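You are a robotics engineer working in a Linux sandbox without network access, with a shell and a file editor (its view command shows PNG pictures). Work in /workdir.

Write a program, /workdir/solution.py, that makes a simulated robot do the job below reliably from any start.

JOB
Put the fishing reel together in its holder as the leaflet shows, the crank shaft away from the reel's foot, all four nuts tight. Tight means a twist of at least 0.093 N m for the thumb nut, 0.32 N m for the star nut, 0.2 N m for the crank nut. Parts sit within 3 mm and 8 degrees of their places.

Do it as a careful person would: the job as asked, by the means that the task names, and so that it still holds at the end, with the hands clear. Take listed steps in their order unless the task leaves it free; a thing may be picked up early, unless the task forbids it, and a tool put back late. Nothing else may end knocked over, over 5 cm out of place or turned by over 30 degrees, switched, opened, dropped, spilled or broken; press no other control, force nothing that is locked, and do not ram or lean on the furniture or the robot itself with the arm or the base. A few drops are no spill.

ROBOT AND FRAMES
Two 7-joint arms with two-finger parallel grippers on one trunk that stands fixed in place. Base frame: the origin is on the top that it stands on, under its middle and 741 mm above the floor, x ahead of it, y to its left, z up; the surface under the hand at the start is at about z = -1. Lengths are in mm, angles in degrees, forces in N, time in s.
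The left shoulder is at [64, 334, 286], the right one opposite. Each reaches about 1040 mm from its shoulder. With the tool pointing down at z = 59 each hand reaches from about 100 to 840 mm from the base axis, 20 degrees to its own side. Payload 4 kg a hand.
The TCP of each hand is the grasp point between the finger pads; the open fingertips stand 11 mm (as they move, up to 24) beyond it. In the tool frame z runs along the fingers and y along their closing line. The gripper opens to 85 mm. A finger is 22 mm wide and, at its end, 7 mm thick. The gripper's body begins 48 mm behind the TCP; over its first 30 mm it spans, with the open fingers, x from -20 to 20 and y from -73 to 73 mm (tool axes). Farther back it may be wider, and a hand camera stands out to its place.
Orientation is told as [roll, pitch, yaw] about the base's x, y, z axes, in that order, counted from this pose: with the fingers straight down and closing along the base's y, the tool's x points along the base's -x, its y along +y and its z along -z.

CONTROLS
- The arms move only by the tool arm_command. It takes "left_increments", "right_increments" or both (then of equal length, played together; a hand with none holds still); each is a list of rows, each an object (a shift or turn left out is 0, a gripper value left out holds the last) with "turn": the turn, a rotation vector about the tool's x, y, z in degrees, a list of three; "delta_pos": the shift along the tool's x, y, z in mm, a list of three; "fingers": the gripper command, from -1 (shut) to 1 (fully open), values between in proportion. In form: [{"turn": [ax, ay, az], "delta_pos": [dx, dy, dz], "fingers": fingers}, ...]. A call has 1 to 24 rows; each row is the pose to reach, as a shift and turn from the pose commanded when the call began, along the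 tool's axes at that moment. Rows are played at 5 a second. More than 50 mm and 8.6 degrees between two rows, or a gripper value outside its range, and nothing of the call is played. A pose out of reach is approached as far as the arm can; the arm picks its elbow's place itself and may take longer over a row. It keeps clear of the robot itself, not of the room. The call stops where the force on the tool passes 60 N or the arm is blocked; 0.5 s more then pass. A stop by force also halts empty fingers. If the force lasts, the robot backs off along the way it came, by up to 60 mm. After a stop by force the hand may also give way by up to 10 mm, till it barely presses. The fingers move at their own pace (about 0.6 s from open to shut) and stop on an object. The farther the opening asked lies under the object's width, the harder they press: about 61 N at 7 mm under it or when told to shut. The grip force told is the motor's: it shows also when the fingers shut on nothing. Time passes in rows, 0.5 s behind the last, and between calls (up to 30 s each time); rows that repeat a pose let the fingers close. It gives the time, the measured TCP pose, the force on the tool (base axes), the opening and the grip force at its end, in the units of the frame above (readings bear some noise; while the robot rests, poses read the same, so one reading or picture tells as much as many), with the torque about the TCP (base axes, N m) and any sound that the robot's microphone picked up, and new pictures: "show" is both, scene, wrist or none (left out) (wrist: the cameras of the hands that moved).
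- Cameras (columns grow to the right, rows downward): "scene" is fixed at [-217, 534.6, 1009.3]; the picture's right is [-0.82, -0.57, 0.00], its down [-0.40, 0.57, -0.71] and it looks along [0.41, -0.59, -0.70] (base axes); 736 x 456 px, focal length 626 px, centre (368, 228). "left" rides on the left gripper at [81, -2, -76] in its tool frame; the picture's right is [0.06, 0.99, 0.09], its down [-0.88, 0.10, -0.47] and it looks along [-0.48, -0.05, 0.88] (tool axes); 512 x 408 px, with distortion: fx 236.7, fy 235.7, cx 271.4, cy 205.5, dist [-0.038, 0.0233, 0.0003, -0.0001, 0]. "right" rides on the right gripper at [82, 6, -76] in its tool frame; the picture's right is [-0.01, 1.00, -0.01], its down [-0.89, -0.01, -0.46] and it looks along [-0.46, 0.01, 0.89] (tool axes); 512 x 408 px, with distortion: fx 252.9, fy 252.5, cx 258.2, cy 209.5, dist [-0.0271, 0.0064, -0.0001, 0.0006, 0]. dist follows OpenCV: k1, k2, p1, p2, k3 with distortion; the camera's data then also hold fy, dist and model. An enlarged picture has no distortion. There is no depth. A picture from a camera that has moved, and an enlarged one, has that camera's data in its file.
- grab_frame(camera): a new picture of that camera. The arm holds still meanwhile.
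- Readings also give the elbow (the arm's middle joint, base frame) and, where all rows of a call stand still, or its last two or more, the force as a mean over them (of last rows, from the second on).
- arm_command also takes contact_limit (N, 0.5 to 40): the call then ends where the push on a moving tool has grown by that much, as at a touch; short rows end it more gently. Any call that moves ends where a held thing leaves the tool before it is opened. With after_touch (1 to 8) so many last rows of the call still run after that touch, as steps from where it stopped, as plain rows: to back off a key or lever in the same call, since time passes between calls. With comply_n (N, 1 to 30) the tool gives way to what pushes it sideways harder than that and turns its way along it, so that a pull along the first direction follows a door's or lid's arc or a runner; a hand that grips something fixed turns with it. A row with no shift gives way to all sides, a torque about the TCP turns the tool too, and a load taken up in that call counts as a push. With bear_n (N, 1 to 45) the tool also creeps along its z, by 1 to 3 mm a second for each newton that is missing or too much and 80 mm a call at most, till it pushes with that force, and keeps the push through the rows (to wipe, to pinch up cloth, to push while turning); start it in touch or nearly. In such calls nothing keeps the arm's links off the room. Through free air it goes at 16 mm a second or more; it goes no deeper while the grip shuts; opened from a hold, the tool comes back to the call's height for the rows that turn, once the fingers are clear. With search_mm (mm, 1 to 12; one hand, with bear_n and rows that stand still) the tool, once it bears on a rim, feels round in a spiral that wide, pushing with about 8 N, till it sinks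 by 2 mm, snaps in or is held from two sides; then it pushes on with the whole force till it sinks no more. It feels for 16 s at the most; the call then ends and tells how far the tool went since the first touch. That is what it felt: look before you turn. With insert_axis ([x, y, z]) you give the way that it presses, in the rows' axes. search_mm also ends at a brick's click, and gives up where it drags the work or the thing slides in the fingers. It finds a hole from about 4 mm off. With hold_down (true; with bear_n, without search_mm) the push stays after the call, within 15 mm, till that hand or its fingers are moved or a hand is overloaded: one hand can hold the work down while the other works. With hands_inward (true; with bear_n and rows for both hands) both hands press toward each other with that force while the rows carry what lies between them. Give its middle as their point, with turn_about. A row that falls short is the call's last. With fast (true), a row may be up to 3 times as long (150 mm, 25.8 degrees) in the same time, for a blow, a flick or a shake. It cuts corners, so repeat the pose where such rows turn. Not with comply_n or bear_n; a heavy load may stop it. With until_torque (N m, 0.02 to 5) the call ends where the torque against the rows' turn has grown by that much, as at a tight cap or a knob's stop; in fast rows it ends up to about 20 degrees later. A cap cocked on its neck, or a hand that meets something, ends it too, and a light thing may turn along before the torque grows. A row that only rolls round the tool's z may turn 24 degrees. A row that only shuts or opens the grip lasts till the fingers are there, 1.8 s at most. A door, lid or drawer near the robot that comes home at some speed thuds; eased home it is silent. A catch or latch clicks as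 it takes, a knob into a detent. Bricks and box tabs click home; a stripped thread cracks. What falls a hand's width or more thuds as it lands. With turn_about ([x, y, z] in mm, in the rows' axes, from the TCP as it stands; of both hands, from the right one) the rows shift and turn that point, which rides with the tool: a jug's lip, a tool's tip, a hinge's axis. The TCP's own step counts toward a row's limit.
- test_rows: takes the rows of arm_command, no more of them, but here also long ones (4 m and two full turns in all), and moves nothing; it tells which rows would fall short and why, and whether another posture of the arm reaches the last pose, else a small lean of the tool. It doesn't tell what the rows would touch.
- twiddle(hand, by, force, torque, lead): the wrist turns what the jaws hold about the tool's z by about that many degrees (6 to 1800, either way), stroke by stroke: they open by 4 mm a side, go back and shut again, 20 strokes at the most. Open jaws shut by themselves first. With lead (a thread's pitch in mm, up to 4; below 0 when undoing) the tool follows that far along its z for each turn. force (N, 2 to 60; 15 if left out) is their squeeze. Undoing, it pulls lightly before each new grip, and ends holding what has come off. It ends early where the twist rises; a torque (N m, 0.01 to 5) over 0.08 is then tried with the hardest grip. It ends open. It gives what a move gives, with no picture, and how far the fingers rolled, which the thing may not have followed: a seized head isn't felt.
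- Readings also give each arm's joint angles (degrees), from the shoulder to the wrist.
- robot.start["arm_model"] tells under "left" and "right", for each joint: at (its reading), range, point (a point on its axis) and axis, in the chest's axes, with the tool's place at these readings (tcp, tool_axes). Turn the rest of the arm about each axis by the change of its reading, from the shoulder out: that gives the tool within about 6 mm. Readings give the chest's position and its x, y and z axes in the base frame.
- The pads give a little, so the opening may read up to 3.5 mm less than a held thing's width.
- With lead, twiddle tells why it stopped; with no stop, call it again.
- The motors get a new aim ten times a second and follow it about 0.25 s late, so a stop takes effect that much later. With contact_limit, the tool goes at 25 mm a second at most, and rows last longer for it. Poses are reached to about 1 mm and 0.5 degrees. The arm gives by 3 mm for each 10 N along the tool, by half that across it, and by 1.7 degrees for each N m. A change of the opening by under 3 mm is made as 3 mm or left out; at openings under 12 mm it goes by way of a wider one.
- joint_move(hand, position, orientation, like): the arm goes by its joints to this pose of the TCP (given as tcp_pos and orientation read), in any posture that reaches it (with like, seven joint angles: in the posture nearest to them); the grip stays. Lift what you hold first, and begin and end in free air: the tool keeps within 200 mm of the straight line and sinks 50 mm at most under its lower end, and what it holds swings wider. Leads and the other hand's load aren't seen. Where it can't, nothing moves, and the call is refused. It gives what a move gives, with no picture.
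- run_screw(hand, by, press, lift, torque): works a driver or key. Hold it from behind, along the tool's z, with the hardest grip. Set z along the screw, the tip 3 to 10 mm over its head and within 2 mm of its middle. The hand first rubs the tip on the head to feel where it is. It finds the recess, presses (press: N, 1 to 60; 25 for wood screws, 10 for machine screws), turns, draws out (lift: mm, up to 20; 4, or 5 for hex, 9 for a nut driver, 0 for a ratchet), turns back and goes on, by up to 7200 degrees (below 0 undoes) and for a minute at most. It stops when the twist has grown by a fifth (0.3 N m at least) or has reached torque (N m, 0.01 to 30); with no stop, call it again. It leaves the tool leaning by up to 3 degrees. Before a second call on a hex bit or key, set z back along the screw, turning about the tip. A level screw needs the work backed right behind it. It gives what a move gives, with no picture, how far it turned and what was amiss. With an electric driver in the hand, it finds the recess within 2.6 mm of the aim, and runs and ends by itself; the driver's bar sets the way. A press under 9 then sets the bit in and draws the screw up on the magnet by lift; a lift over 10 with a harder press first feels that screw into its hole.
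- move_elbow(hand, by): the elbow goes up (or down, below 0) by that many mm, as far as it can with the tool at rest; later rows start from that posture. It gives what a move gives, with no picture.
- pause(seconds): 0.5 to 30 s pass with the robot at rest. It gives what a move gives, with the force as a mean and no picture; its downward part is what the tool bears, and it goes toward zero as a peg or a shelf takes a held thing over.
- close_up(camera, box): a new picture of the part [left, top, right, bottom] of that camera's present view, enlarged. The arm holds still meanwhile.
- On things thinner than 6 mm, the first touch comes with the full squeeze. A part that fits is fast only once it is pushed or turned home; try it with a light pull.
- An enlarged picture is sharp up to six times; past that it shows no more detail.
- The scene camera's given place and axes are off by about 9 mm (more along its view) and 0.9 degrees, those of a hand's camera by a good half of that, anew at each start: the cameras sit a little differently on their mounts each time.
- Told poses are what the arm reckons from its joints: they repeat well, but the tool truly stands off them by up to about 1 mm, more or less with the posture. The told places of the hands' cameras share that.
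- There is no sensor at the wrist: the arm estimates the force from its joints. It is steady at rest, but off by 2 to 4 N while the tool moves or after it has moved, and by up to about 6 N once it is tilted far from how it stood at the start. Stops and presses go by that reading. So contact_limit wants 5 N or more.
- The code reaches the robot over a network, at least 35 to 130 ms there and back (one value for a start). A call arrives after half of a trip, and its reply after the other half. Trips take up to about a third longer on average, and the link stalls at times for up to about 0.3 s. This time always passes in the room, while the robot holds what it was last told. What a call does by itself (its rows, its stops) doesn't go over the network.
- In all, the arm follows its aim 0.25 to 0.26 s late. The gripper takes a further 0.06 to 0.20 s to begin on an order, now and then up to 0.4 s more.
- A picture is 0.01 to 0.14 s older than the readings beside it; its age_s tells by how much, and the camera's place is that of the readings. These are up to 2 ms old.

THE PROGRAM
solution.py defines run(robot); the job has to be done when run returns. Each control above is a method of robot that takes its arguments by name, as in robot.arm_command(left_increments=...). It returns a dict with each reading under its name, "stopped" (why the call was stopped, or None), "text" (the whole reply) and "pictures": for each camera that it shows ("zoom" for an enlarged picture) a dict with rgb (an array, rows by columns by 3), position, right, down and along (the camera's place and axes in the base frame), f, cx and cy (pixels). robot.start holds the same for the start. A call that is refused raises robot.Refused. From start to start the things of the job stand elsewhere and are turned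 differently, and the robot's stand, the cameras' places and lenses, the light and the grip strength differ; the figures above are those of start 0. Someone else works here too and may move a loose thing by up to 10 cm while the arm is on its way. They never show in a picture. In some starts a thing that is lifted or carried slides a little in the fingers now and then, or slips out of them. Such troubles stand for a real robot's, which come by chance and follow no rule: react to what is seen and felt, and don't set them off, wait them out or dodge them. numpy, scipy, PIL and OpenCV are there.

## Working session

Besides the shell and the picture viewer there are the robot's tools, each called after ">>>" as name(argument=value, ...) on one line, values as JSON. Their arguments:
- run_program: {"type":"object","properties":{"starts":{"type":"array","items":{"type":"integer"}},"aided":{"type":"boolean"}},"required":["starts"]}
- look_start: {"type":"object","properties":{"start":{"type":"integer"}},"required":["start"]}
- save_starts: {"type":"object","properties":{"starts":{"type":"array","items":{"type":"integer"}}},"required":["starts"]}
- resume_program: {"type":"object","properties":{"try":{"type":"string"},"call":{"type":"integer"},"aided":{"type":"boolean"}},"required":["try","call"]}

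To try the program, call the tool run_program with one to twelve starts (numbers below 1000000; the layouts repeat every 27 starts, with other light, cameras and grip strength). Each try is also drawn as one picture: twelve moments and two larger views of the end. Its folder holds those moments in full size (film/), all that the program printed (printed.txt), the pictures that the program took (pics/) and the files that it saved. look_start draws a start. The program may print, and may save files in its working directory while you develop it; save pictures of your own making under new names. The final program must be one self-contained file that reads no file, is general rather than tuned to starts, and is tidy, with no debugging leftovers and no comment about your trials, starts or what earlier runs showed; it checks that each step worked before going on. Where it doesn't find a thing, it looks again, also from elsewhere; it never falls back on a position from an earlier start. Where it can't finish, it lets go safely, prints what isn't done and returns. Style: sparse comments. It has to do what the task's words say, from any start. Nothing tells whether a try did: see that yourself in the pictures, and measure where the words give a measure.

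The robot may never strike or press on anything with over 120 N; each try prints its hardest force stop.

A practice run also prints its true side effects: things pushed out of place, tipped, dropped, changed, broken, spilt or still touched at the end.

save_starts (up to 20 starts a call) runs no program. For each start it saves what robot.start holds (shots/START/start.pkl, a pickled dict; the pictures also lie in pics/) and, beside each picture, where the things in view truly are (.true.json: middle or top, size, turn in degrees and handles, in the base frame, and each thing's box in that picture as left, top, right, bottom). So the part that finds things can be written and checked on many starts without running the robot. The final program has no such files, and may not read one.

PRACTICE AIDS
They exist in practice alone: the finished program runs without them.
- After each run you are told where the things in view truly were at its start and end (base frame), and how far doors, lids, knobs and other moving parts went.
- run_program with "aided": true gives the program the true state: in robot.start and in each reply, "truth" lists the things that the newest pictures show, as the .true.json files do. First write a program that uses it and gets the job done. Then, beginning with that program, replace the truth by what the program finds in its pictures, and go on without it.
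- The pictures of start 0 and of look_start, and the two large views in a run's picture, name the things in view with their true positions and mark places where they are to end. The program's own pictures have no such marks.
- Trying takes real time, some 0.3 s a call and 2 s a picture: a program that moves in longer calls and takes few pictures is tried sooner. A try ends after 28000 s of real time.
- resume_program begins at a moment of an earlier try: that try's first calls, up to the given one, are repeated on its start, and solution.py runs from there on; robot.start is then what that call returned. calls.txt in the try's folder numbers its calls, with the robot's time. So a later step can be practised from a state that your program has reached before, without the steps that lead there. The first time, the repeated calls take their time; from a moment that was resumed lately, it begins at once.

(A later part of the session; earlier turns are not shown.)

```bash
cd /workdir; cat src/d_vision.py src/e_arm.py
```

```text
from c_parts import *  #DEV


# ---------------------------------------------------------------- pictures

def camera_pose(picture):
    T = np.eye(4)
    T[:3] = np.c_[picture["right"], picture["down"], picture["along"], picture["position"]]
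    T[:3, :3] = Rotation.from_matrix(T[:3, :3]).as_matrix()
    return T


def sample(image, uv):
    uv = np.asarray(uv, np.float32)
    flat = uv.reshape(len(uv), -1, 2)
    out = [cv2.remap(image, flat[i:i + 30000], None, cv2.INTER_LINEAR, borderMode=cv2.BORDER_REPLICATE)
           for i in range(0, len(flat), 30000)]
    return np.concatenate(out).reshape(uv.shape[:-1] + image.shape[2:])


class View:
    """An enlarged picture; screens are the bodies known to stand in it."""

    def __init__(self, picture, correction=np.eye(4), grey=140):
        self.rgb, self.f = picture["rgb"], picture["f"]
        self.centre = np.array([picture["cx"], picture["cy"]])
        self.told = camera_pose(picture)
        self.T = self.told @ correction
        self.grey, self.screens, self.fields = grey, [], {}

    @property
    def eye(self):
        return self.T[:3, 3]

    def pixels(self, local):
        return self.centre + self.f * local[..., :2] / np.maximum(local[..., 2:], 1)

    def project(self, points):
        return self.pixels(apply(inv(self.T), points))

    def on_level(self, uv, z):
        ray = self.T[:3, :3] @ np.r_[(uv - self.centre) / self.f, 1]
        return self.eye + ray * (z - self.eye[2]) / min(ray[2], -0.01)

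    def inside(self, uv, border=3):
        return ((uv > border) & (uv < np.array(self.rgb.shape[1::-1]) - 1 - border)).all(-1)

    def shows(self, points):
        return self.inside(self.project(points)) & in_sight(self.eye, points, self.screens)

    def behind(self, bodies):
        twin = copy(self)
        twin.screens = self.screens + bodies
        return twin

    def scale(self, point):
        """Millimetres to the pixel at that point."""
        return max(apply(inv(self.T), point)[2], 30) / self.f

    @cached_property
    def smooth(self):
        return cv2.GaussianBlur(self.rgb.astype(np.float32), (0, 0), 0.7)

    @cached_property
    def grain(self):
        steps = norm(self.smooth[::3, 2::3] - self.smooth[::3, :-2:3], axis=2) / 2
        return max(float(np.percentile(steps, 40)), 0.5)

    @cached_property
    def colours(self):
        """Masks of the colours, judged against the bench's grey."""
        r, g, b = ((cv2.blur(self.rgb, (3, 3)) + np.float32(5)) / np.float32(self.grey)).transpose(2, 0, 1)
        blue, brown = (b > 1.35 * r) & (b > 1.15 * g), (r > 1.25 * b) & (r > 1.02 * g)
        return {"blue": blue, "brown": brown, "black": (g < 0.48) & ~blue & ~brown, "grey": (g > 0.44) & ~blue & ~brown}

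    def directions(self, shrink):
        """The edges' directions as doubled angles, in the picture made smaller by that factor."""
        if shrink not in self.fields:
            small = cv2.resize(self.rgb.astype(np.float32), None, fx=1 / shrink, fy=1 / shrink,
                               interpolation=cv2.INTER_AREA)
            gx, gy = cv2.Sobel(small, -1, 1, 0) / 8, cv2.Sobel(small, -1, 0, 1) / 8
            xx, yy, xy = (gx * gx).sum(2), (gy * gy).sum(2), (gx * gy).sum(2)
            level = xx + yy + 0.3 * cv2.GaussianBlur(xx + yy, (0, 0), 1.5)
            level += max(8 * float(np.percentile(level, 30)), 12)
            field = np.dstack([(xx - yy) / level, 2 * xy / level])
            field[[0, -1]] = field[:, [0, -1]] = 0
            self.fields[shrink] = field
        return self.fields[shrink]

    def crossings(self, uv, normal, reach):
        """Offsets and strengths of the picture's edges along each normal."""
        t = np.arange(-reach - 2, reach + 3)
        across = normal[:, ::-1] * [1, -1]
        line = uv[:, None] + t[:, None] * normal[:, None]
        a, b, c = (sample(self.smooth, line + k * across[:, None]) for k in (-1.3, 0, 1.3))
        profile = (a + b + c) / 3
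        slope = norm(profile[:, 2:] - profile[:, :-2], axis=2) / 2
        skew = norm(c - a, axis=2)[:, 2:-2] / 2.6
        left, mid, right = slope[:, :-2], slope[:, 1:-1], slope[:, 2:]
        peak = (mid > left) & (mid >= right)
        strength = peak * mid ** 2 / (mid ** 2 + 6 * skew ** 2 + (3 * self.grain) ** 2)
        strength = np.maximum(strength - 0.15, 0) / 0.85
        offset = t[2:-2] + peak * 0.5 * (right - left) / np.maximum(2 * mid - left - right, 1e-6)
        best = np.argsort(-strength, axis=1)[:, :6]
        return np.take_along_axis(offset, best, 1), np.take_along_axis(strength, best, 1)


def visible_edges(view, shape, T, spacing=5):
    """Edge points in the shape's frame, with their pixels and their normals in the picture."""
    points, tangents = shape.edges(apply(inv(T), view.eye), spacing * view.scale(T[:3, 3]))
    seen = view.shows(apply(T, points))
    points, tangents = points[seen], tangents[seen]
    uv = view.project(apply(T, points))
    along = unit(view.project(apply(T, points + 0.1 * tangents)) - uv)
    return points, uv, along[:, ::-1] * [1, -1]


def shrinking(view, T, step):
    return 2 ** (max(0, round(2 * np.log2(step / 1.6 / view.scale(T[:3, 3])))) / 2)


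def agreement(view, shape, T, shifts, step, most=150, screened=True):
    """How well the picture's edges run like the shape's, for T moved by each of shifts (step apart)."""
    shrink = shrinking(view, T, step)
    points, tangents = shape.edges(apply(inv(T), view.eye), 1.5 * step)
    seen = in_sight(view.eye, apply(T, points), view.screens if screened else [])
    if seen.sum() < max(8, 0.2 * len(seen)):
        return np.zeros(len(shifts))
    chosen = np.nonzero(seen)[0][np.unique(np.linspace(0, seen.sum() - 1, most).astype(int))]
    local = inv(view.T) @ T
    points, tangents = apply(local, points[chosen]), tangents[chosen] @ local[:3, :3].T
    a, b = unit(view.pixels(points + 0.1 * tangents) - view.pixels(points)).T
    wanted = np.c_[b * b - a * a, -2 * a * b].astype(np.float32).ravel() / len(a) * min(1, 0.4 + float(seen.mean()))
    lens = np.array([[view.f, 0, view.centre[0] + 0.5 - shrink / 2],
                     [0, view.f, view.centre[1] + 0.5 - shrink / 2], [0, 0, shrink]])
    own = (lens @ points.T).astype(np.float32)
    moved = (lens @ (shifts @ view.T[:3, :3]).T).astype(np.float32)
    out = []
    for i in range(0, len(shifts), 2000):
        u, v, w = moved[:, i:i + 2000, None] + own[:, None]
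        w = np.maximum(w, 1)
        found = cv2.remap(view.directions(shrink), u / w, v / w, cv2.INTER_LINEAR)
        out.append(found.reshape(len(w), -1) @ wanted)
    return np.concatenate(out)


def likeness(view, shape, T):
    """How well the shape's edges show in the picture, from 0 to about 0.7; they must do so in all directions."""
    shrink = shrinking(view, T, 0.55)
    points, uv, normal = visible_edges(view, shape, T, 3 * shrink)
    share = len(points) / max(len(shape.edges(apply(inv(T), view.eye), 3 * shrink * view.scale(T[:3, 3]))[0]), 1)
    if len(points) < 12:
        return 0.
    a, b = normal.T
    met = (sample(view.directions(shrink), (uv + 0.5) / shrink - 0.5) * np.c_[a * a - b * b, 2 * a * b]).sum(1)
    rates = np.linalg.eigvals(np.linalg.solve(normal.T @ normal + np.eye(2), normal.T @ (normal * met[:, None]))).real
    return float(np.sqrt(rates.clip(0).prod())) * min(1, 0.5 + share)


def fit(pairs, placing, spread, reaches=(1.5, 0.6), start=None):
    """Finds the numbers x for which placing(x), a pose for each (view, shape) pair, best lays the
    shapes on the pictures' edges. Gives x and the share of edges that are met."""
    spread = np.array(spread, float)
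    x = np.zeros(len(spread)) if start is None else np.array(start, float)
    prior = np.diag(spread ** -2.)
    for reach in reaches:
        poses = placing(x)
        nudged = [placing(x + 0.01 * e) for e in np.eye(len(x))]
        rows = []
        for i, (view, shape) in enumerate(pairs):
            points, uv, normal = visible_edges(view, shape, poses[i])
            if len(points):
                pixels = int(np.clip(reach / view.scale(poses[i][:3, 3]), 4, 60))
                rates = [((view.project(apply(T[i], points)) - uv) * normal).sum(1) / 0.01 for T in nudged]
                rows.append((np.array(rates).T, *view.crossings(uv, normal, pixels), np.full(len(uv), pixels)))
        if sum(len(r[0]) for r in rows) < 12:
            return x, 0.
        J, offset, strength, pixels = (np.concatenate(c) for c in zip(*rows))
        step = np.zeros(len(x))
        for k in np.linspace(0, 1.2, 16).clip(0, 1):
            sigma = (pixels / 2.5) ** (1 - k)
            miss = offset - (J @ step)[:, None]
            pull = strength * np.exp(-0.5 * (miss / sigma[:, None]) ** 2)
            total = pull.sum(1)
            weight = 0.3 * total / (total + 0.2) / sigma ** 2
            H = J.T @ (J * weight[:, None]) + prior
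            error = (pull * miss).sum(1) / (total + 1e-9)
            step += 1.3 * np.linalg.solve(H, J.T @ (weight * error) - prior @ (x + step))
        x = x + step
    met = (strength * np.exp(-0.5 * (miss / 1.3) ** 2)).max(1)
    return x, float(met.mean())
from d_vision import *  #DEV


# ---------------------------------------------------------------- the arms

UPPER_ARM, FOREARM, HAND = 421, 314, 309
OPEN = 85
STROKE = 120


class Trouble(Exception):
    """A step did not work."""


def tip(width):
    """How far the fingertips stand beyond the TCP at this opening."""
    return np.sqrt(57.15 ** 2 - (width / 2 - 5.5) ** 2) - 32.9


def finger_boxes(width):
    end, near = tip(width), width / 2
    finger = ((11, 0, 6.6, -37.4, 0), (8, 6, 14, -45, -6), (19, 0, 31, -60, -39), (19, 0, min(44, 73 - near), -72, -55))
    return [(-x, x, *sorted((side * (near + y0), side * (near + y1))), end + z0, end + z1)
            for x, y0, y1, z0, z1 in finger for side in (1, -1)] + [(-20, 20, -73, 73, -100, -48)]


@lru_cache(maxsize=64)
def finger_shape(width):
    s, end = Shape(), tip(width)
    for box in finger_boxes(width):
        s.box(*box, edges=False)
    for side in (1, -1):
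        inner, seam, outer = (side * (width / 2 + y) for y in (0, 1.5, 6.6))
        s.lines += [((x, y, end - 36), (x, y, end - 6)) for x, y in ((11, seam), (11, outer), (-11, inner))]
        s.lines += 3 * [((11, seam, end - z), (11, outer, end - z)) for z in (37.4, 3.8)]
    return s


@lru_cache(maxsize=64)
def hand_balls(width):
    """The hand as balls in the tool's frame, with a margin that grows away from the fingertips."""
    balls = [(0, 0, z, 40) for z in range(-135, -HAND, -35)] + [(0, 0, -HAND, 50)]
    for box in finger_boxes(width) + [(-56, -30, -17, 17, -121, -77), (33, 78, -46, 46, -164, -139)]:
        spans = np.reshape(box, (3, 2))
        r = np.diff(spans).min() / 2
        inner = [np.linspace(a + r, b - r, int((b - a - 2 * r) / (1.7 * r) + 1.9)) for a, b in spans]
        balls += [*product(*inner, [r]), *product(*spans, [0])]
    balls = np.array(balls)
    balls[:, 3] += 0.5 + 0.035 * (tip(width) - balls[:, 2])
    return balls


def link(a, b, radius):
    return Body(Shape().solid(radius, -radius, norm(b - a) + radius), pose(a, swing(Z, unit(b - a + 0.01))))


class Arm:
    def __init__(self, robot, name):
        self.robot, self.name = robot, name
        self.side = 1 if name == "left" else -1
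        start = robot.start
        self.shoulder = start["chest position"] + start["arm_model"][name]["point"][0] * FLAT
        self.read(start)
        self.aim = self.T
        self.lens = robot.grab_frame(camera=name)["pictures"][name]
        self.mount = inv(self.T) @ camera_pose(self.lens)
        self.correction = np.eye(4)
        self.grey = np.median(self.lens["rgb"][:250], axis=(0, 1))
        self.load = self.load_seen = None

    def read(self, reply):
        turn = Rotation.from_euler("xyz", reply[self.name + "_orientation"], degrees=True)
        self.T = pose(reply[self.name + "_tcp_pos"], turn.as_rotvec(degrees=True)) @ DOWN
        self.force = np.array(reply[self.name + "_wrist_force"])
        self.twist = reply[self.name + "_torque"][2]
        self.elbow = np.array(reply[self.name + "_elbow"])
        self.joints = np.array(reply[self.name + "_joint angles"])
        self.width = reply[self.name + "_width"]
        self.stopped = reply["stopped"]
        note_reply(self, reply)  #LOG
        return reply

    def wrist(self, T):
        return T[:3, 3] - HAND * T[:3, 2] - self.shoulder

    def posture(self, T):
        """The joint angles at T with the elbow straight up."""
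        wrist = self.wrist(T)
        span, azimuth = norm(wrist), bearing(wrist)
        bend = np.arccos(np.clip((span ** 2 - UPPER_ARM ** 2 - FOREARM ** 2) / (2 * UPPER_ARM * FOREARM), -1, 1))
        lean, bend = np.degrees([np.arccos(wrist[2] / span) - np.arcsin(FOREARM * np.sin(bend) / span), bend])
        rest = (rz(azimuth) @ ry(lean + bend)).T @ T
        return np.array([-self.side * azimuth, lean, 0, bend, self.side * bearing(rest[:, 2]), slant(rest),
                         -self.side * bearing(rest[2])])

    def strain(self, T):
        """How near the joints come to their ends at T, from 0 (nowhere) to 1 (out of reach) and more."""
        ends = abs(self.posture(T)[[0, 4, 5, 6]] - [0, 0, 64, 0]) / [160, 100, 50, 165]
        return max(*ends, abs(norm(self.wrist(T)) - 491) / 240)

    def reach(self, T, joints):
        angles = Rotation.from_matrix((T @ DOWN)[:3, :3]).as_euler("xyz", degrees=True)
        self.read(self.robot.joint_move(hand=self.name, position=T[:3, 3].tolist(), orientation=angles.tolist(),
                                        like=joints.tolist()))
        self.aim = self.T

    def straighten(self):
        """Raises the elbow, which swings out as the tool turns, in steps that leave the tool where it is."""
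        T = self.aim
        for remaining in range(int(abs(self.joints[2]) / 28), 0, -1):
            self.reach(T, self.joints + (self.posture(T) - self.joints) / (remaining + 0.2))

    def coordinates(self, T):
        """Azimuth and radius of the wrist, height of the TCP, and the tool's lean and yaw against the arm."""
        wrist = self.wrist(T)
        local = rz(-bearing(wrist)) @ T
        lean = swing(-Z, local[:3, 2])
        yaw = wrap(bearing((pose(turn=-lean) @ local)[:, 0]))
        return np.r_[bearing(wrist), norm(wrist[:2]), T[2, 3], lean, yaw]

    def placed(self, c):
        """The pose with these coordinates, its radius kept within reach."""
        T = rz(c[0]) @ pose(turn=c[3:6]) @ rz(c[6] + 180) @ DOWN
        rise = c[2] - HAND * T[2, 2] - self.shoulder[2]
        radius = np.clip(c[1], *np.sqrt((np.array([258, 724]) ** 2 - rise ** 2).clip(0)))
        T[:3, 3] = self.shoulder + radius * heading(c[0]) + rise * Z + HAND * T[:3, 2]
        return T

    def path(self, stops, step):
        poses = []
        for a, b in zip(stops, stops[1:]):
            probe = [self.placed(c) for c in np.linspace(a, b, 9)]
            moves = np.array([change(A, B) for A, B in zip(probe, probe[1:])])
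            count = 8 * max(norm(moves[:, :3], axis=1).max() / step, norm(moves[:, 3:], axis=1).max() / 8.2)
            poses += [self.placed(c) for c in np.linspace(a, b, int(count + 0.99) + 1)[1:]]
        return poses

    def balls(self, poses, width, load=None):
        """The arm, its hand and the load at each of the poses."""
        hand = np.vstack([hand_balls(width), [*apply(self.mount @ self.correction, -16 * Z), 26]])
        if load:
            hand = np.vstack([hand, np.insert(apply(load.T, load.shape.skin), 3, 0, axis=1)])
        balls = []
        for T in poses:
            wrist, lean = self.wrist(T), np.radians(self.posture(T)[1])
            elbow = UPPER_ARM * (np.sin(lean) * unit(wrist * FLAT) + np.cos(lean) * Z)
            limbs = self.shoulder + np.r_[np.linspace(wrist, elbow, 6)[1:], np.linspace(elbow / 2, elbow, 4)]
            balls += [np.c_[apply(T, hand[:, :3]), hand[:, 3]], np.insert(limbs, 3, 56, axis=1)]
        return np.vstack(balls)

    def links(self):
        wrist, palm = self.shoulder + self.wrist(self.T), apply(self.T, -110 * Z)
        return [link(self.shoulder, self.elbow, 62), link(self.elbow, wrist, 58), link(wrist, palm, 48),
                Body(Shape().box(-58, 108, -75, 75, -165, 24), self.T)]

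    def play(self, poses, width=None, **options):
        """Goes through the poses; False if the arm was stopped or fell short."""
        for i in range(0, len(poses), 24):
            rows = []
            for T in poses[i:i + 24]:
                step = inv(self.aim) @ T
                rows.append({"delta_pos": step[:3, 3].tolist(), "turn": turn_of(step).tolist()})
                if width is not None:
                    rows[-1]["fingers"] = float(np.clip(2 * width / OPEN - 1, -1, 1))
            reply = self.read(self.robot.arm_command(**{self.name + "_increments": rows}, **options))
            if self.stopped or "out of reach" in reply["text"]:
                self.aim = self.T
                return False
            self.aim = T
        return True

    def line(self, goal, step=12, width=None, rest=False, **options):
        move = change(self.aim, goal)
        count = int(max(norm(move[:3]) / step, norm(move[3:]) / 8.2)) + 1
        poses = [nudge(self.aim, move * (k + 1) / count) for k in range(count)]
        arrived = self.play(poses + 2 * rest * [goal], width, **options)
        if arrived and rest:
            self.aim = nudge(self.aim, 0.4 * change(self.aim, self.T))
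        return arrived

    def roll(self, angle, step=23.5, **options):
        count = int(abs(angle) / step) + 1
        return self.play([self.aim @ rz(angle * (k + 1) / count) for k in range(count)], **options)

    def feel(self, goal, step):
        """Goes toward the goal till the tool touches something; True if it did."""
        return not self.line(goal, step, contact_limit=8)

    def rise(self, height):
        return self.line(up(height) @ self.aim, 10, rest=True)

    def grip(self, width):
        self.play(2 * [self.aim], width)

    def camera(self, T):
        return T @ self.mount @ self.correction

    def pixels(self, T, points):
        local = apply(inv(self.camera(T)), points)
        return [self.lens["cx"], self.lens["cy"]] + self.lens["f"] * local[..., :2] / np.maximum(local[..., 2:], 20)

    def enlarge(self, u=0, v=0, half=np.inf):
        rows, columns = self.lens["rgb"].shape[:2]
        half = int(np.clip(half, rows / 12, rows / 2))
        wide = int(half * columns / rows)
        u, v = int(np.clip(u, wide, columns - wide)), int(np.clip(v, half, rows - half))
        reply = self.robot.close_up(camera=self.name, box=[u - wide, v - half, u + wide, v + half])
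        view = View(reply["pictures"]["zoom"], self.correction, self.grey)
        view.arm, view.tool = self, view.told @ inv(self.mount)
        view.screens.append(Body(finger_shape(self.width), view.tool))
        return view

    def look(self, point, radius):
        depth = max(apply(inv(self.camera(self.T)), point)[2], 20)
        return self.enlarge(*self.pixels(self.T, point), self.lens["f"] * radius / depth)
```

```bash
cd /workdir; cat src/f_bench.py src/g_finding.py
```

```text
from e_arm import *  #DEV


# ---------------------------------------------------------------- moving about the bench

LOOKOUT = 370
MAST = Shape().solid(56, -15, 50).solid(44, 50, 92).box(-118, 70, -28, 28, 88, 112).solid(20, 100, 1200, (-8, 0))
COLUMN = Shape().solid(48, -300, 60).box(-52, 52, -52, 52, -300, -282)
WALL = Shape().box(-1200, 1200, 110, 1500, 0, 1200)
OVER_REEL = Shape().solid(56, -140, 0)


class Bench:
    """What is known to stand on the bench, and safe ways for the arms among it."""

    def __init__(self, robot):
        self.robot = robot
        self.arms = [Arm(robot, "left"), Arm(robot, "right")]
        self.table = -4
        self.trunk = [Body(MAST, np.eye(4))] + [Body(COLUMN, pose(arm.shoulder)) for arm in self.arms]
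        self.holder = self.leaflet = self.frame = None
        self.reel, self.loose, self.cartons = [], [], []
        self.cruise = LOOKOUT - 25

    def other(self, arm):
        return self.arms[arm is self.arms[0]]

    @property
    def reel_top(self):
        return max(part.T[2, 3] + part.kind.height for part in self.reel)

    def bodies(self, without=()):
        known = self.trunk + self.loose + [self.holder]
        known += [Thing(part.kind, self.frame @ part.T) for part in self.reel if part not in without]
        known += [self.leaflet, Body(WALL, self.leaflet.T)] if self.leaflet else []
        return [body for body in known if body and body not in without]

    def obstacles(self, without=()):
        return self.bodies(without) + self.cartons

    def look(self, arm, point, radius, without=()):
        view = arm.look(point, radius)
        view.screens += self.bodies(without) + self.other(arm).links()
        return view

    def route(self, arm, goal, width):
        """The lowest way to the goal that keeps well clear of everything, and the clearance that it lacks."""
        a, b = arm.coordinates(arm.aim), arm.coordinates(goal)
        bodies = self.obstacles() + self.other(arm).links()
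        bodies += [Body(OVER_REEL, self.frame @ up(self.reel_top))] if self.reel else []
        ends = [arm.balls([T], width, arm.load) for T in (arm.aim, goal)]
        wanted = np.minimum(gaps(np.vstack(ends), bodies) - 2, 20)
        hang = max(c[2] - (balls[:, 2] - balls[:, 3]).min() for c, balls in zip((a, b), ends))
        lowest = max(a[2], b[2], self.table + self.cruise + hang)
        ways = []
        for radius, rise in product((None, 300, 190), (0, 35, 70, 120, 190, 290)):
            height = min(lowest + rise, max(lowest, 420))
            stops = [np.r_[c[0], r or c[1], height, c[3:]] for c, r in ((a, None), (a, radius), (b, radius), (b, None))]
            poses = arm.path([a, *stops, b], 30 if arm.load else 42) or [goal]
            lack = max((wanted - gaps(arm.balls(poses, width, arm.load), bodies, 25)).max(), 0)
            ways.append((lack + 10 * (max(map(arm.strain, poses)) > max(1.03, arm.strain(arm.aim))), poses))
            if ways[-1][0] < 3:
                break
        return min(ways, key=lambda way: way[0])

    def travel(self, arm, goal, width=None):
        for _ in range(2):
            lack, poses = self.route(arm, goal, arm.width if width is None else width)
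            if lack > 3: log('  tight route', arm.name, lack, arm.coordinates(arm.aim), arm.coordinates(goal))  #LOG
            if lack > 15:
                raise Trouble("no free way for the %s arm" % arm.name)
            if norm(change(arm.aim, poses[0])[:3]) > 48:
                arm.line(poses[0], 30)
            if abs(arm.joints[2]) > 28 and len(poses) > 3 and not arm.load:
                top = int(np.argmax([round(T[2, 3]) for T in poses]))
                if not arm.play(poses[:top + 1]):
                    break
                arm.straighten()
                poses = poses[top:]
            if arm.play(poses, width) and arm.line(goal, width=width, rest=True):
                return
            if arm.stopped:
                break
            arm.straighten()
        raise Trouble("the %s arm was held up on its way" % arm.name)

    def park(self, arm, point):
        """Keeps this arm folded up, away from the point and from the reel."""
        def nearness(T):
            return -min(norm((T[:3, 3] - point)[:2]), 400) - min(norm((T - self.frame)[:2, 3]), 450) / 2

        now, bodies = arm.coordinates(arm.aim), self.obstacles() + self.other(arm).links()
        folded = abs(now[1] - 235) + abs(now[2] - 410) < 10
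        spots = [arm.placed([arm.side * azimuth, 235, 410, 0, 0, 0, 0]) for azimuth in range(-150, 151, 15)]
        for T in sorted(spots, key=lambda T: nearness(T) + abs(bearing(arm.wrist(T)) - now[0]) / 4):
            if folded and nearness(arm.aim) < nearness(T) + 30:
                return
            if gaps(arm.balls([T], OPEN), bodies).min() > 30 and self.route(arm, T, OPEN)[0] < 12:
                return self.travel(arm, T, OPEN)

    def send(self, arm, goal, width=None):
        """Makes room for the arm and takes it to the goal."""
        self.park(self.other(arm), goal[:3, 3])
        self.travel(arm, goal, width)
from f_bench import *  #DEV


# ---------------------------------------------------------------- finding things

CELL = 50
FAINT, LIKELY, SURE = 0.16, 0.25, 0.42


def best_match(views, shapes, poses, reach, step):
    """The score and pose at which the shapes agree best with the views, within reach of any of the poses."""
    shifts, best = lattice(reach, step), (-1, None)
    for T in poses:
        scores = np.mean([agreement(view, shape, T, shifts, step) for view in views for shape in shapes], axis=0)
        if scores.max() > best[0]:
            best = float(scores.max()), pose(shifts[scores.argmax()]) @ T
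    return best


def refine(views, shapes, T, spread, reaches, about=(0, 0, 0)):
    def moved(x):
        return nudge(T @ pose(about), x) @ inv(pose(about))

    pairs = list(product(views, shapes))
    return moved(fit(pairs, lambda x: len(pairs) * [moved(x)], spread, reaches)[0])


def spun(kind, T, period, step):
    """T turned about the vertical through the part's middle, in turns that move its rim by step."""
    period = 360 if 10 < slant(T) < 170 else period
    count = max(1, round(np.radians(period) * kind.extent / step))
    middle = pose(apply(T, kind.middle))
    return [middle @ rz(period * k / count) @ inv(middle) @ T for k in range(count)]


def tinted(view, kind, T, shifts):
    uv = view.project(apply(T, kind.spots) + shifts[:, None])
    return sample(view.colours[kind.colour].view(np.uint8), uv).mean(1) > 0.45


def locate(views, kind, T, reach, rise=1):
    """The part as the views show it, sought within reach of T and about rise above or below."""
    step = max(kind.step / 3.5, 2 * views[-1].scale(T[:3, 3]), kind.extent / 40)
    toward = unit(views[-1].eye - T[:3, 3])
    poses = [pose(d * toward) @ P for P in spun(kind, T, kind.sketch_period, 2 * kind.step)
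             for d in ((-8, 0, 8, 16) if rise > 2 else (0,))]
    _, T = best_match(views[-1:], [kind.sketch], poses, reach, kind.step)
    if kind.sketch is not kind.shape:
        count = round(np.radians(kind.period) * kind.radius / step)
        _, T = best_match(views, [kind.shape], [T @ rz(kind.period * k / count) for k in range(count)], 3, step)
    T = refine(views, [kind.shape], T, (3, 3, rise, 0.3, 0.3, 5), (1.5 * kind.step, 1.5 * step, 0.7), kind.middle)
    coloured = tinted(views[-1], kind, T, np.zeros((1, 3)))[0]
    return Thing(kind, T, likeness(views[-1], kind.shape, T) * (1 if coloured else 0.7))


def suspects(view, kind, rest, cell, ground):
    """The best score and pose for such a part within a cell of the bench."""
    shifts = lattice(CELL / 2, kind.step)
    shifts[:, 2] = ground(cell + shifts) - cell[2]
    T = pose(cell) @ kind.resting(rest)
    shifts, best = shifts[view.shows(apply(T, kind.middle) + 2 * Z + shifts)], (0, None)
    for P in spun(kind, T, kind.sketch_period, 2.5 * kind.step) if len(shifts) else ():
        likely = shifts[tinted(view, kind, P, shifts)]
        if len(likely):
            scores = agreement(view, kind.sketch, P, likely, kind.step, 60, screened=False)
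            if scores.max() > best[0]:
                best = scores.max(), pose(likely[scores.argmax()]) @ P
    return best


def busy(view, cell):
    uv = view.project(cell + 10 * Z + lattice(0.7 * CELL, 1.5))
    return np.percentile(norm(sample(view.directions(2), uv / 2), axis=1), 99) > 0.55


def overlap(a, b):
    inner = [np.vstack([t.middle, t.middle + 0.7 * (apply(t.T, t.shape.skin) - t.middle)]) for t in (a, b)]
    return min(t.shape.distance(t.local(points)).min() for t, points in zip((b, a), inner)) < -1


class Finder(Bench):
    def __init__(self, robot, wanted):
        super().__init__(robot)
        self.wanted, self.overviews, self.stands = wanted, [], []

    def cells(self):
        points = lattice(600, CELL) + (self.frame[:3, 3] * FLAT if self.reel else [300, 0, 0]) + self.table * Z
        if not self.leaflet:
            return points[(points[:, 0] > 0) & (points[:, 0] < 500)]
        return points[abs(self.leaflet.local(points)[:, 1] + 380) < 320]

    def overview(self, arm):
        view, cells = arm.enlarge(), self.cells()
        view.screens += self.trunk + self.other(arm).links()
        cells = cells[view.shows(cells)]
        if len(cells) > 12:
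            view.grey = arm.grey = np.median(sample(view.smooth, view.project(cells)), axis=0)
        self.overviews = self.overviews[:30] + [view]
        return view

    def sight_frame(self, arm):
        """Blue things in the arm's view, rated by how well they pass for the frame on its square holder."""
        wide, shapes = self.overview(arm), [dish_shape(), HOLDER.shape]
        _, _, stats, middles = cv2.connectedComponentsWithStats(wide.colours["blue"].astype(np.uint8))
        for i in 1 + np.argsort(-stats[1:, 4])[:3]:
            spot = wide.on_level(middles[i], self.table + BOARD + 12) - 12 * Z
            if stats[i, 4] > 150 and norm(spot) < 900:
                view = arm.look(spot + 20 * Z, 130)
                _, T = best_match([view], shapes, [pose(spot) @ rz(a) for a in range(0, 90, 5)], 32, 4)
                T = refine([view], shapes, T, (8, 8, 10, 0.7, 0.7, 4), (7, 4, 2))
                score, T = best_match([view], shapes, [T], 0, 2.5)
                log('  frame?', arm.name, spot, score, _)  #LOG
                yield score, T

    def find_frame(self):
        sightings = []
        for arm in self.arms:
            arm.line(up(390 - arm.aim[2, 3]) @ arm.aim, 30, OPEN, rest=True)
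            sightings += self.sight_frame(arm)
        for arm in self.arms:
            T = arm.placed([np.clip(arm.coordinates(arm.aim)[0], -20, 20), 270, 400, 0, 0, 0, 0])
            arm.reach(T, arm.posture(T))
        for (azimuth, yaw), arm in product(((-25, 125), (-25, -125), (30, -125), (30, 125)), self.arms):
            if len(self.overviews) > 3 and max((score for score, _ in sightings), default=0) > 0.45:
                break
            self.travel(arm, arm.placed([arm.side * azimuth, 260, 390, 0, 0, 0, arm.side * yaw]))
            sightings += self.sight_frame(arm)
        score, T = max(sightings, key=lambda sighting: sighting[0], default=(0, None))
        if score < 0.32:
            raise Trouble("the reel frame was not found")
        self.frame = pose(T[:3, 3] * FLAT + (self.table + BOARD) * Z) @ rz(bearing(T[:, 0]))
        self.reel, self.holder = [Thing(FRAME, np.eye(4))], Thing(HOLDER, self.frame)

    def find_leaflet(self):
        views = self.overviews + [View(self.robot.grab_frame(camera="scene")["pictures"]["scene"])]
        around = [self.frame @ rz(a) @ pose((0, 330, -BOARD)) for a in range(0, 360, 3)]
        score, T = best_match(views, [LEAFLET.shape], around, 128, 8)
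        log('  leaflet', score, six(T))  #LOG
        self.leaflet = Thing(LEAFLET, T)
        self.measure_leaflet()

    def measure_leaflet(self):
        T = up(self.table - self.leaflet.T[2, 3]) @ self.leaflet.T
        self.leaflet.T = refine(self.overviews, [LEAFLET.shape], T, (10, 10, 0.1, 0.01, 0.01, 3), (12, 8, 5))

    def calibrate(self, arm):
        """Measures the frame and how the camera sits on the hand, from pictures all round and a touch."""
        centre, views = self.frame[:3, 3], []
        middle = arm.coordinates(tool(centre + 140 * Z, 0))
        turn = 1 if arm.coordinates(arm.aim)[6] > 0 else -1
        for out, rise, yaw in ((0, 80, 130), (0, 0, 130), (0, 0, 45), (0, 0, -45), (0, 0, -130), (55, 0, -80), (-55, 0, -80)):
            c = np.r_[middle[0], min(middle[1], 640) + out, middle[2] + rise, 0, 0, 0, turn * yaw]
            c[2] += max(0, 230 - c[1])
            self.send(arm, arm.placed(c), OPEN)
            views.append(arm.look(centre + 30 * Z, 95))
            self.overview(arm)
            self.cruise = 0

        def placing(x):
            error = inv(pose(x[6:9], x[9:]))
            return [view.T @ error @ inv(view.told) @ nudge(self.frame, x) for view in views]

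        spread = (10, 10, 0.5, 0.1, 0.1, 3, 6, 6, 8, 0.6, 0.6, 0.6)
        x, _ = fit([(view, dish_shape()) for view in views], placing, spread, (20, 16, 12, 8, 5, 3, 2))
        scores = [sum(agreement(view, FRAME.shape, T @ rz(yaw), np.zeros((1, 3)), 3, 400)[0]
                      for view, T in zip(views[::2], placing(x)[::2])) for yaw in range(0, 360, 3)]
        self.frame = self.frame @ rz(3 * np.argmax(scores))
        x, quality = fit([(view, FRAME.shape) for view in views], placing, spread, (4, 2, 1, 1), x)
        log('  calibrated', arm.name, x, quality)  #LOG
        if quality < 0.45:
            raise Trouble("the reel frame could not be measured")
        arm.correction, self.frame = pose(x[6:9], x[9:]), nudge(self.frame, x)
        self.touch_rod(arm)
        self.cruise = LOOKOUT - 25
        for view in views + self.overviews:
            view.T = view.told @ view.arm.correction
        level = pose(self.frame[:3, 3]) @ rz(bearing(self.frame[:, 0]))
        _, T = best_match(views[::2], [HOLDER.shape], [level @ rz(a) for a in range(-44, 45, 2)], 3, 3)
        self.holder.T = refine(views, [HOLDER.shape], T, (3, 3, 0.01, 0.01, 0.01, 2), (4, 2))
        self.table = self.frame[2, 3] - BOARD

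    def touch_rod(self, arm):
        """Pictures leave open how high the cameras sit; a fingertip laid on a rod's end settles that."""
        yaw = bearing(-arm.aim[:, 0])
        rods = [tool(apply(self.frame, (*at, FRAME.height)), yaw) @ pose((0, 3, -tip(0))) for at in (ROD_A, ROD_B)]
        T = min(rods, key=arm.strain)
        if arm.strain(up(30) @ T) > 0.97 or arm.strain(T) > 0.97:
            return
        self.travel(arm, up(30) @ T, 0)
        if arm.feel(up(-14) @ T, 2) and arm.rise(4) and arm.feel(up(-8) @ arm.aim, 0.7):
            error = arm.T[2, 3] - T[2, 3]
            log('  touch', arm.name, error, arm.width, arm.force)  #LOG
            self.frame = up(error) @ self.frame
            for each in self.arms:
                each.correction = inv(each.mount) @ up(-error) @ each.mount @ each.correction
        arm.rise(30)

    def lookouts(self, cells):
        """Poses high over the bench, each with the cells that its camera would show well."""
        obstacles, bodies = self.obstacles(), [body for body in self.bodies(self.loose + self.reel) if body is not self.holder]
        for arm, azimuth, radius, yaw in product(self.arms, range(-140, 141, 20), (220, 360, 500), range(-100, 101, 50)):
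            T = arm.placed([azimuth, radius, self.table + LOOKOUT, 0, 0, 0, yaw])
            if arm.side * azimuth >= -80 and gaps(arm.balls([T], OPEN), obstacles).min() > 40:
                eye, uv = arm.camera(T)[:3, 3], arm.pixels(T, cells)
                shown = ((uv > 22) & (uv < np.array(arm.lens["rgb"].shape[1::-1]) - 22)).all(1)
                shown &= unit(eye - cells)[:, 2] > 0.72
                shown[shown] = in_sight(eye, cells[shown] + 10 * Z, bodies + [Body(finger_shape(OPEN), T)])
                yield arm, T, shown

    def ground(self, points):
        """The height at which a part would rest at each point."""
        heights = [np.full(len(points), self.table)]
        for body in self.bodies():
            flat = isinstance(body, Thing) and body.kind in (HOLDER, BLOCK, FRAME, PLATE, COVER) and slant(body.T) < 5
            if flat and norm(points - body.centre, axis=1).min() < 170:
                heights.append(body.T[2, 3] + body.shape.top(body.local(points)))
        return np.max(heights, axis=0)

    def note(self, thing):
        """Keeps a sighting, unless the same spot or all parts of its kind are better accounted for."""
        def worth(t):
            return t.score + min(t.kind.extent, 50) / 400

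        rivals = [t for t in self.loose if overlap(t, thing)]
        if thing.score > LIKELY and all(worth(t) < worth(thing) for t in rivals):
            self.loose = [t for t in self.loose if t not in rivals] + [thing]
            spare = self.known(thing.kind)[self.wanted.count(thing.kind):]
            self.loose = [t for t in self.loose if t not in spare]

    def known(self, kind):
        return sorted((t for t in self.loose if t.kind is kind), key=lambda t: -t.score)

    def missing(self, kind):
        return self.wanted.count(kind) - sum(t.score > SURE for t in self.known(kind))

    def examine(self, arm, kind, T, reach, without=()):
        """A close look for the part within reach of T, also higher or lower than expected."""
        view = self.look(arm, apply(T, kind.middle), kind.extent + reach + 2, without)
        thing = locate([view], kind, T, reach)
        if thing.score < 0.55:
            raised = locate([view], kind, T, reach, 6)
            thing = raised if raised.score > thing.score + 0.08 and raised.T[2, 3] > self.table - 3 else thing
        return thing, view

    def scan(self, arm, cells, sought):
        """Searches these cells from where the arm stands, for each (kind, rest) that is still missing."""
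        wide, uv = self.overview(arm), arm.pixels(arm.T, cells + 10 * Z)
        middles = np.array([*product((0.195, 0.5, 0.805), repeat=2)]) * arm.lens["rgb"].shape[1::-1]
        nearest = norm(uv[:, None] - middles, axis=2).argmin(1)
        tiles = {i: arm.enlarge(*middles[i], 80) for i in set(nearest)}
        cells = [(cell, tiles[i]) for cell, i in zip(cells, nearest) if busy(tiles[i], cell)]
        for kind, rest in sought:
            if self.missing(kind) <= 0:
                continue
            for view in [wide, *tiles.values()]:
                view.screens[1:] = self.bodies([t for t in self.loose if t.score < SURE]) + self.other(arm).links()
            found = [suspects(wide if kind.radius > 25 else tile, kind, rest, cell, self.ground) for cell, tile in cells]
            tried = []
            for _, T in sorted((f for f in found if f[0] > 0.2), key=lambda f: -f[0]):
                doubtful = [t for t in self.loose if t.score < SURE]
                taken = any(overlap(t, Thing(kind, T)) for t in self.loose + tried if t not in doubtful)
                if not taken and self.missing(kind) > 0 and len(tried) < 2 + 2 * self.wanted.count(kind):
                    tried.append(Thing(kind, T))
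                    thing, view = self.examine(arm, kind, T, 7, doubtful)
                    if thing.score > LIKELY: log('    suspect', kind.name, rest, _, thing.score, thing.middle)  #LOG
                    self.note(thing)
        wide.screens[1:] = self.trunk + self.other(arm).links()

    def search(self, sought, stands, near=None, least=0):
        """Looks over the bench, or round one place, from fresh lookouts till nothing sought is missing."""
        cells = self.cells()
        centre, reach = (self.frame[:3, 3], 420) if near is None else (near, 110)
        weights = np.exp(-(norm((cells - centre) * FLAT, axis=1) / reach) ** 2)
        cells, weights = cells[weights > 0.07], weights[weights > 0.07]
        lookouts = list(self.lookouts(cells))
        for count in range(stands):
            if count >= least and all(self.missing(kind) <= 0 for kind, _ in sought):
                break

            def gain(lookout):
                arm, T, shown = lookout
                used = sum(norm(arm.camera(T)[:3, 3] - eye) < 90 for eye in self.stands[-8:])
                return weights[shown].sum() * 0.6 ** used * np.exp(-norm(change(arm.aim, T)) / 3000)

            arm, T, shown = max(lookouts, key=gain)
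            self.stands.append(arm.camera(T)[:3, 3])
            log('  stand', arm.name, arm.coordinates(T), shown.sum(), [k.name for k, r in sought if not r and self.missing(k) > 0])  #LOG
            try:
                self.send(arm, T, OPEN)
            except Trouble:
                continue
            self.scan(arm, cells[shown], sought)
            weights[shown] *= 0.12

    def find_cartons(self):
        """The cartons beside the leaflet: footprints that look brown from all sides, taken as tall."""
        grid = np.mgrid[-850:850:8, -300:200:8, 4:5]
        points = apply(self.leaflet.T, grid.reshape(3, -1).T)
        votes = np.zeros(len(points))
        for view in self.overviews:
            mask = cv2.morphologyEx(view.colours["brown"].view(np.uint8), cv2.MORPH_CLOSE, np.ones((7, 7)))
            mask = ndimage.binary_fill_holes(mask).view(np.uint8)
            seen, seen_above = (view.shows(p) & in_sight(view.eye, p, [self.leaflet]) for p in (points, points + 65 * Z))
            brown, brown_above = (sample(mask, view.project(p)) > 0 for p in (points, points + 65 * Z))
            votes += seen * ((brown & (brown_above | ~seen_above)) - 0.55)
        filled = (votes > 0) & (self.ground(points) < self.table + 5)
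        labels, count = ndimage.label(ndimage.binary_opening(filled.reshape(grid.shape[1:3]), np.ones((3, 3))))
        feet = [points[labels.ravel() == i + 1] for i in range(count)]
        self.cartons = [Body(Shape().prism(foot[ConvexHull(foot[:, :2]).vertices, :2], -20, 305), up(self.table))
                        for foot in feet if len(foot) > 70 and self.leaflet.local(foot)[:, 1].max() > -50]

    def survey(self):
        self.find_frame()
        self.find_leaflet()
        for arm in self.arms:
            self.calibrate(arm)
        self.measure_leaflet()
        kinds = sorted(set(self.wanted), key=lambda kind: -kind.radius - 100 * (kind is SPOOL))
        self.search([(kind, 0) for kind in kinds] + [(SPOOL, 22), (PILLAR, 90), (BLOCK, 0)], 6, least=3)
        self.find_cartons()
        self.cruise = 80
        log('surveyed', six(self.frame), *[(t.kind.name, round(t.score, 2), t.middle.round().tolist()) for t in self.loose])  #LOG

    def find(self, kind, near=None):
        """Searches for a part, first round the place where it was last."""
        sought = [(kind, rest) for rest in (0, *kind.rests)]
        if near is not None:
            self.search(sought, 3, near)
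        if not self.known(kind) or self.known(kind)[0].score < 0.35:
            self.search(sought, 6)
```

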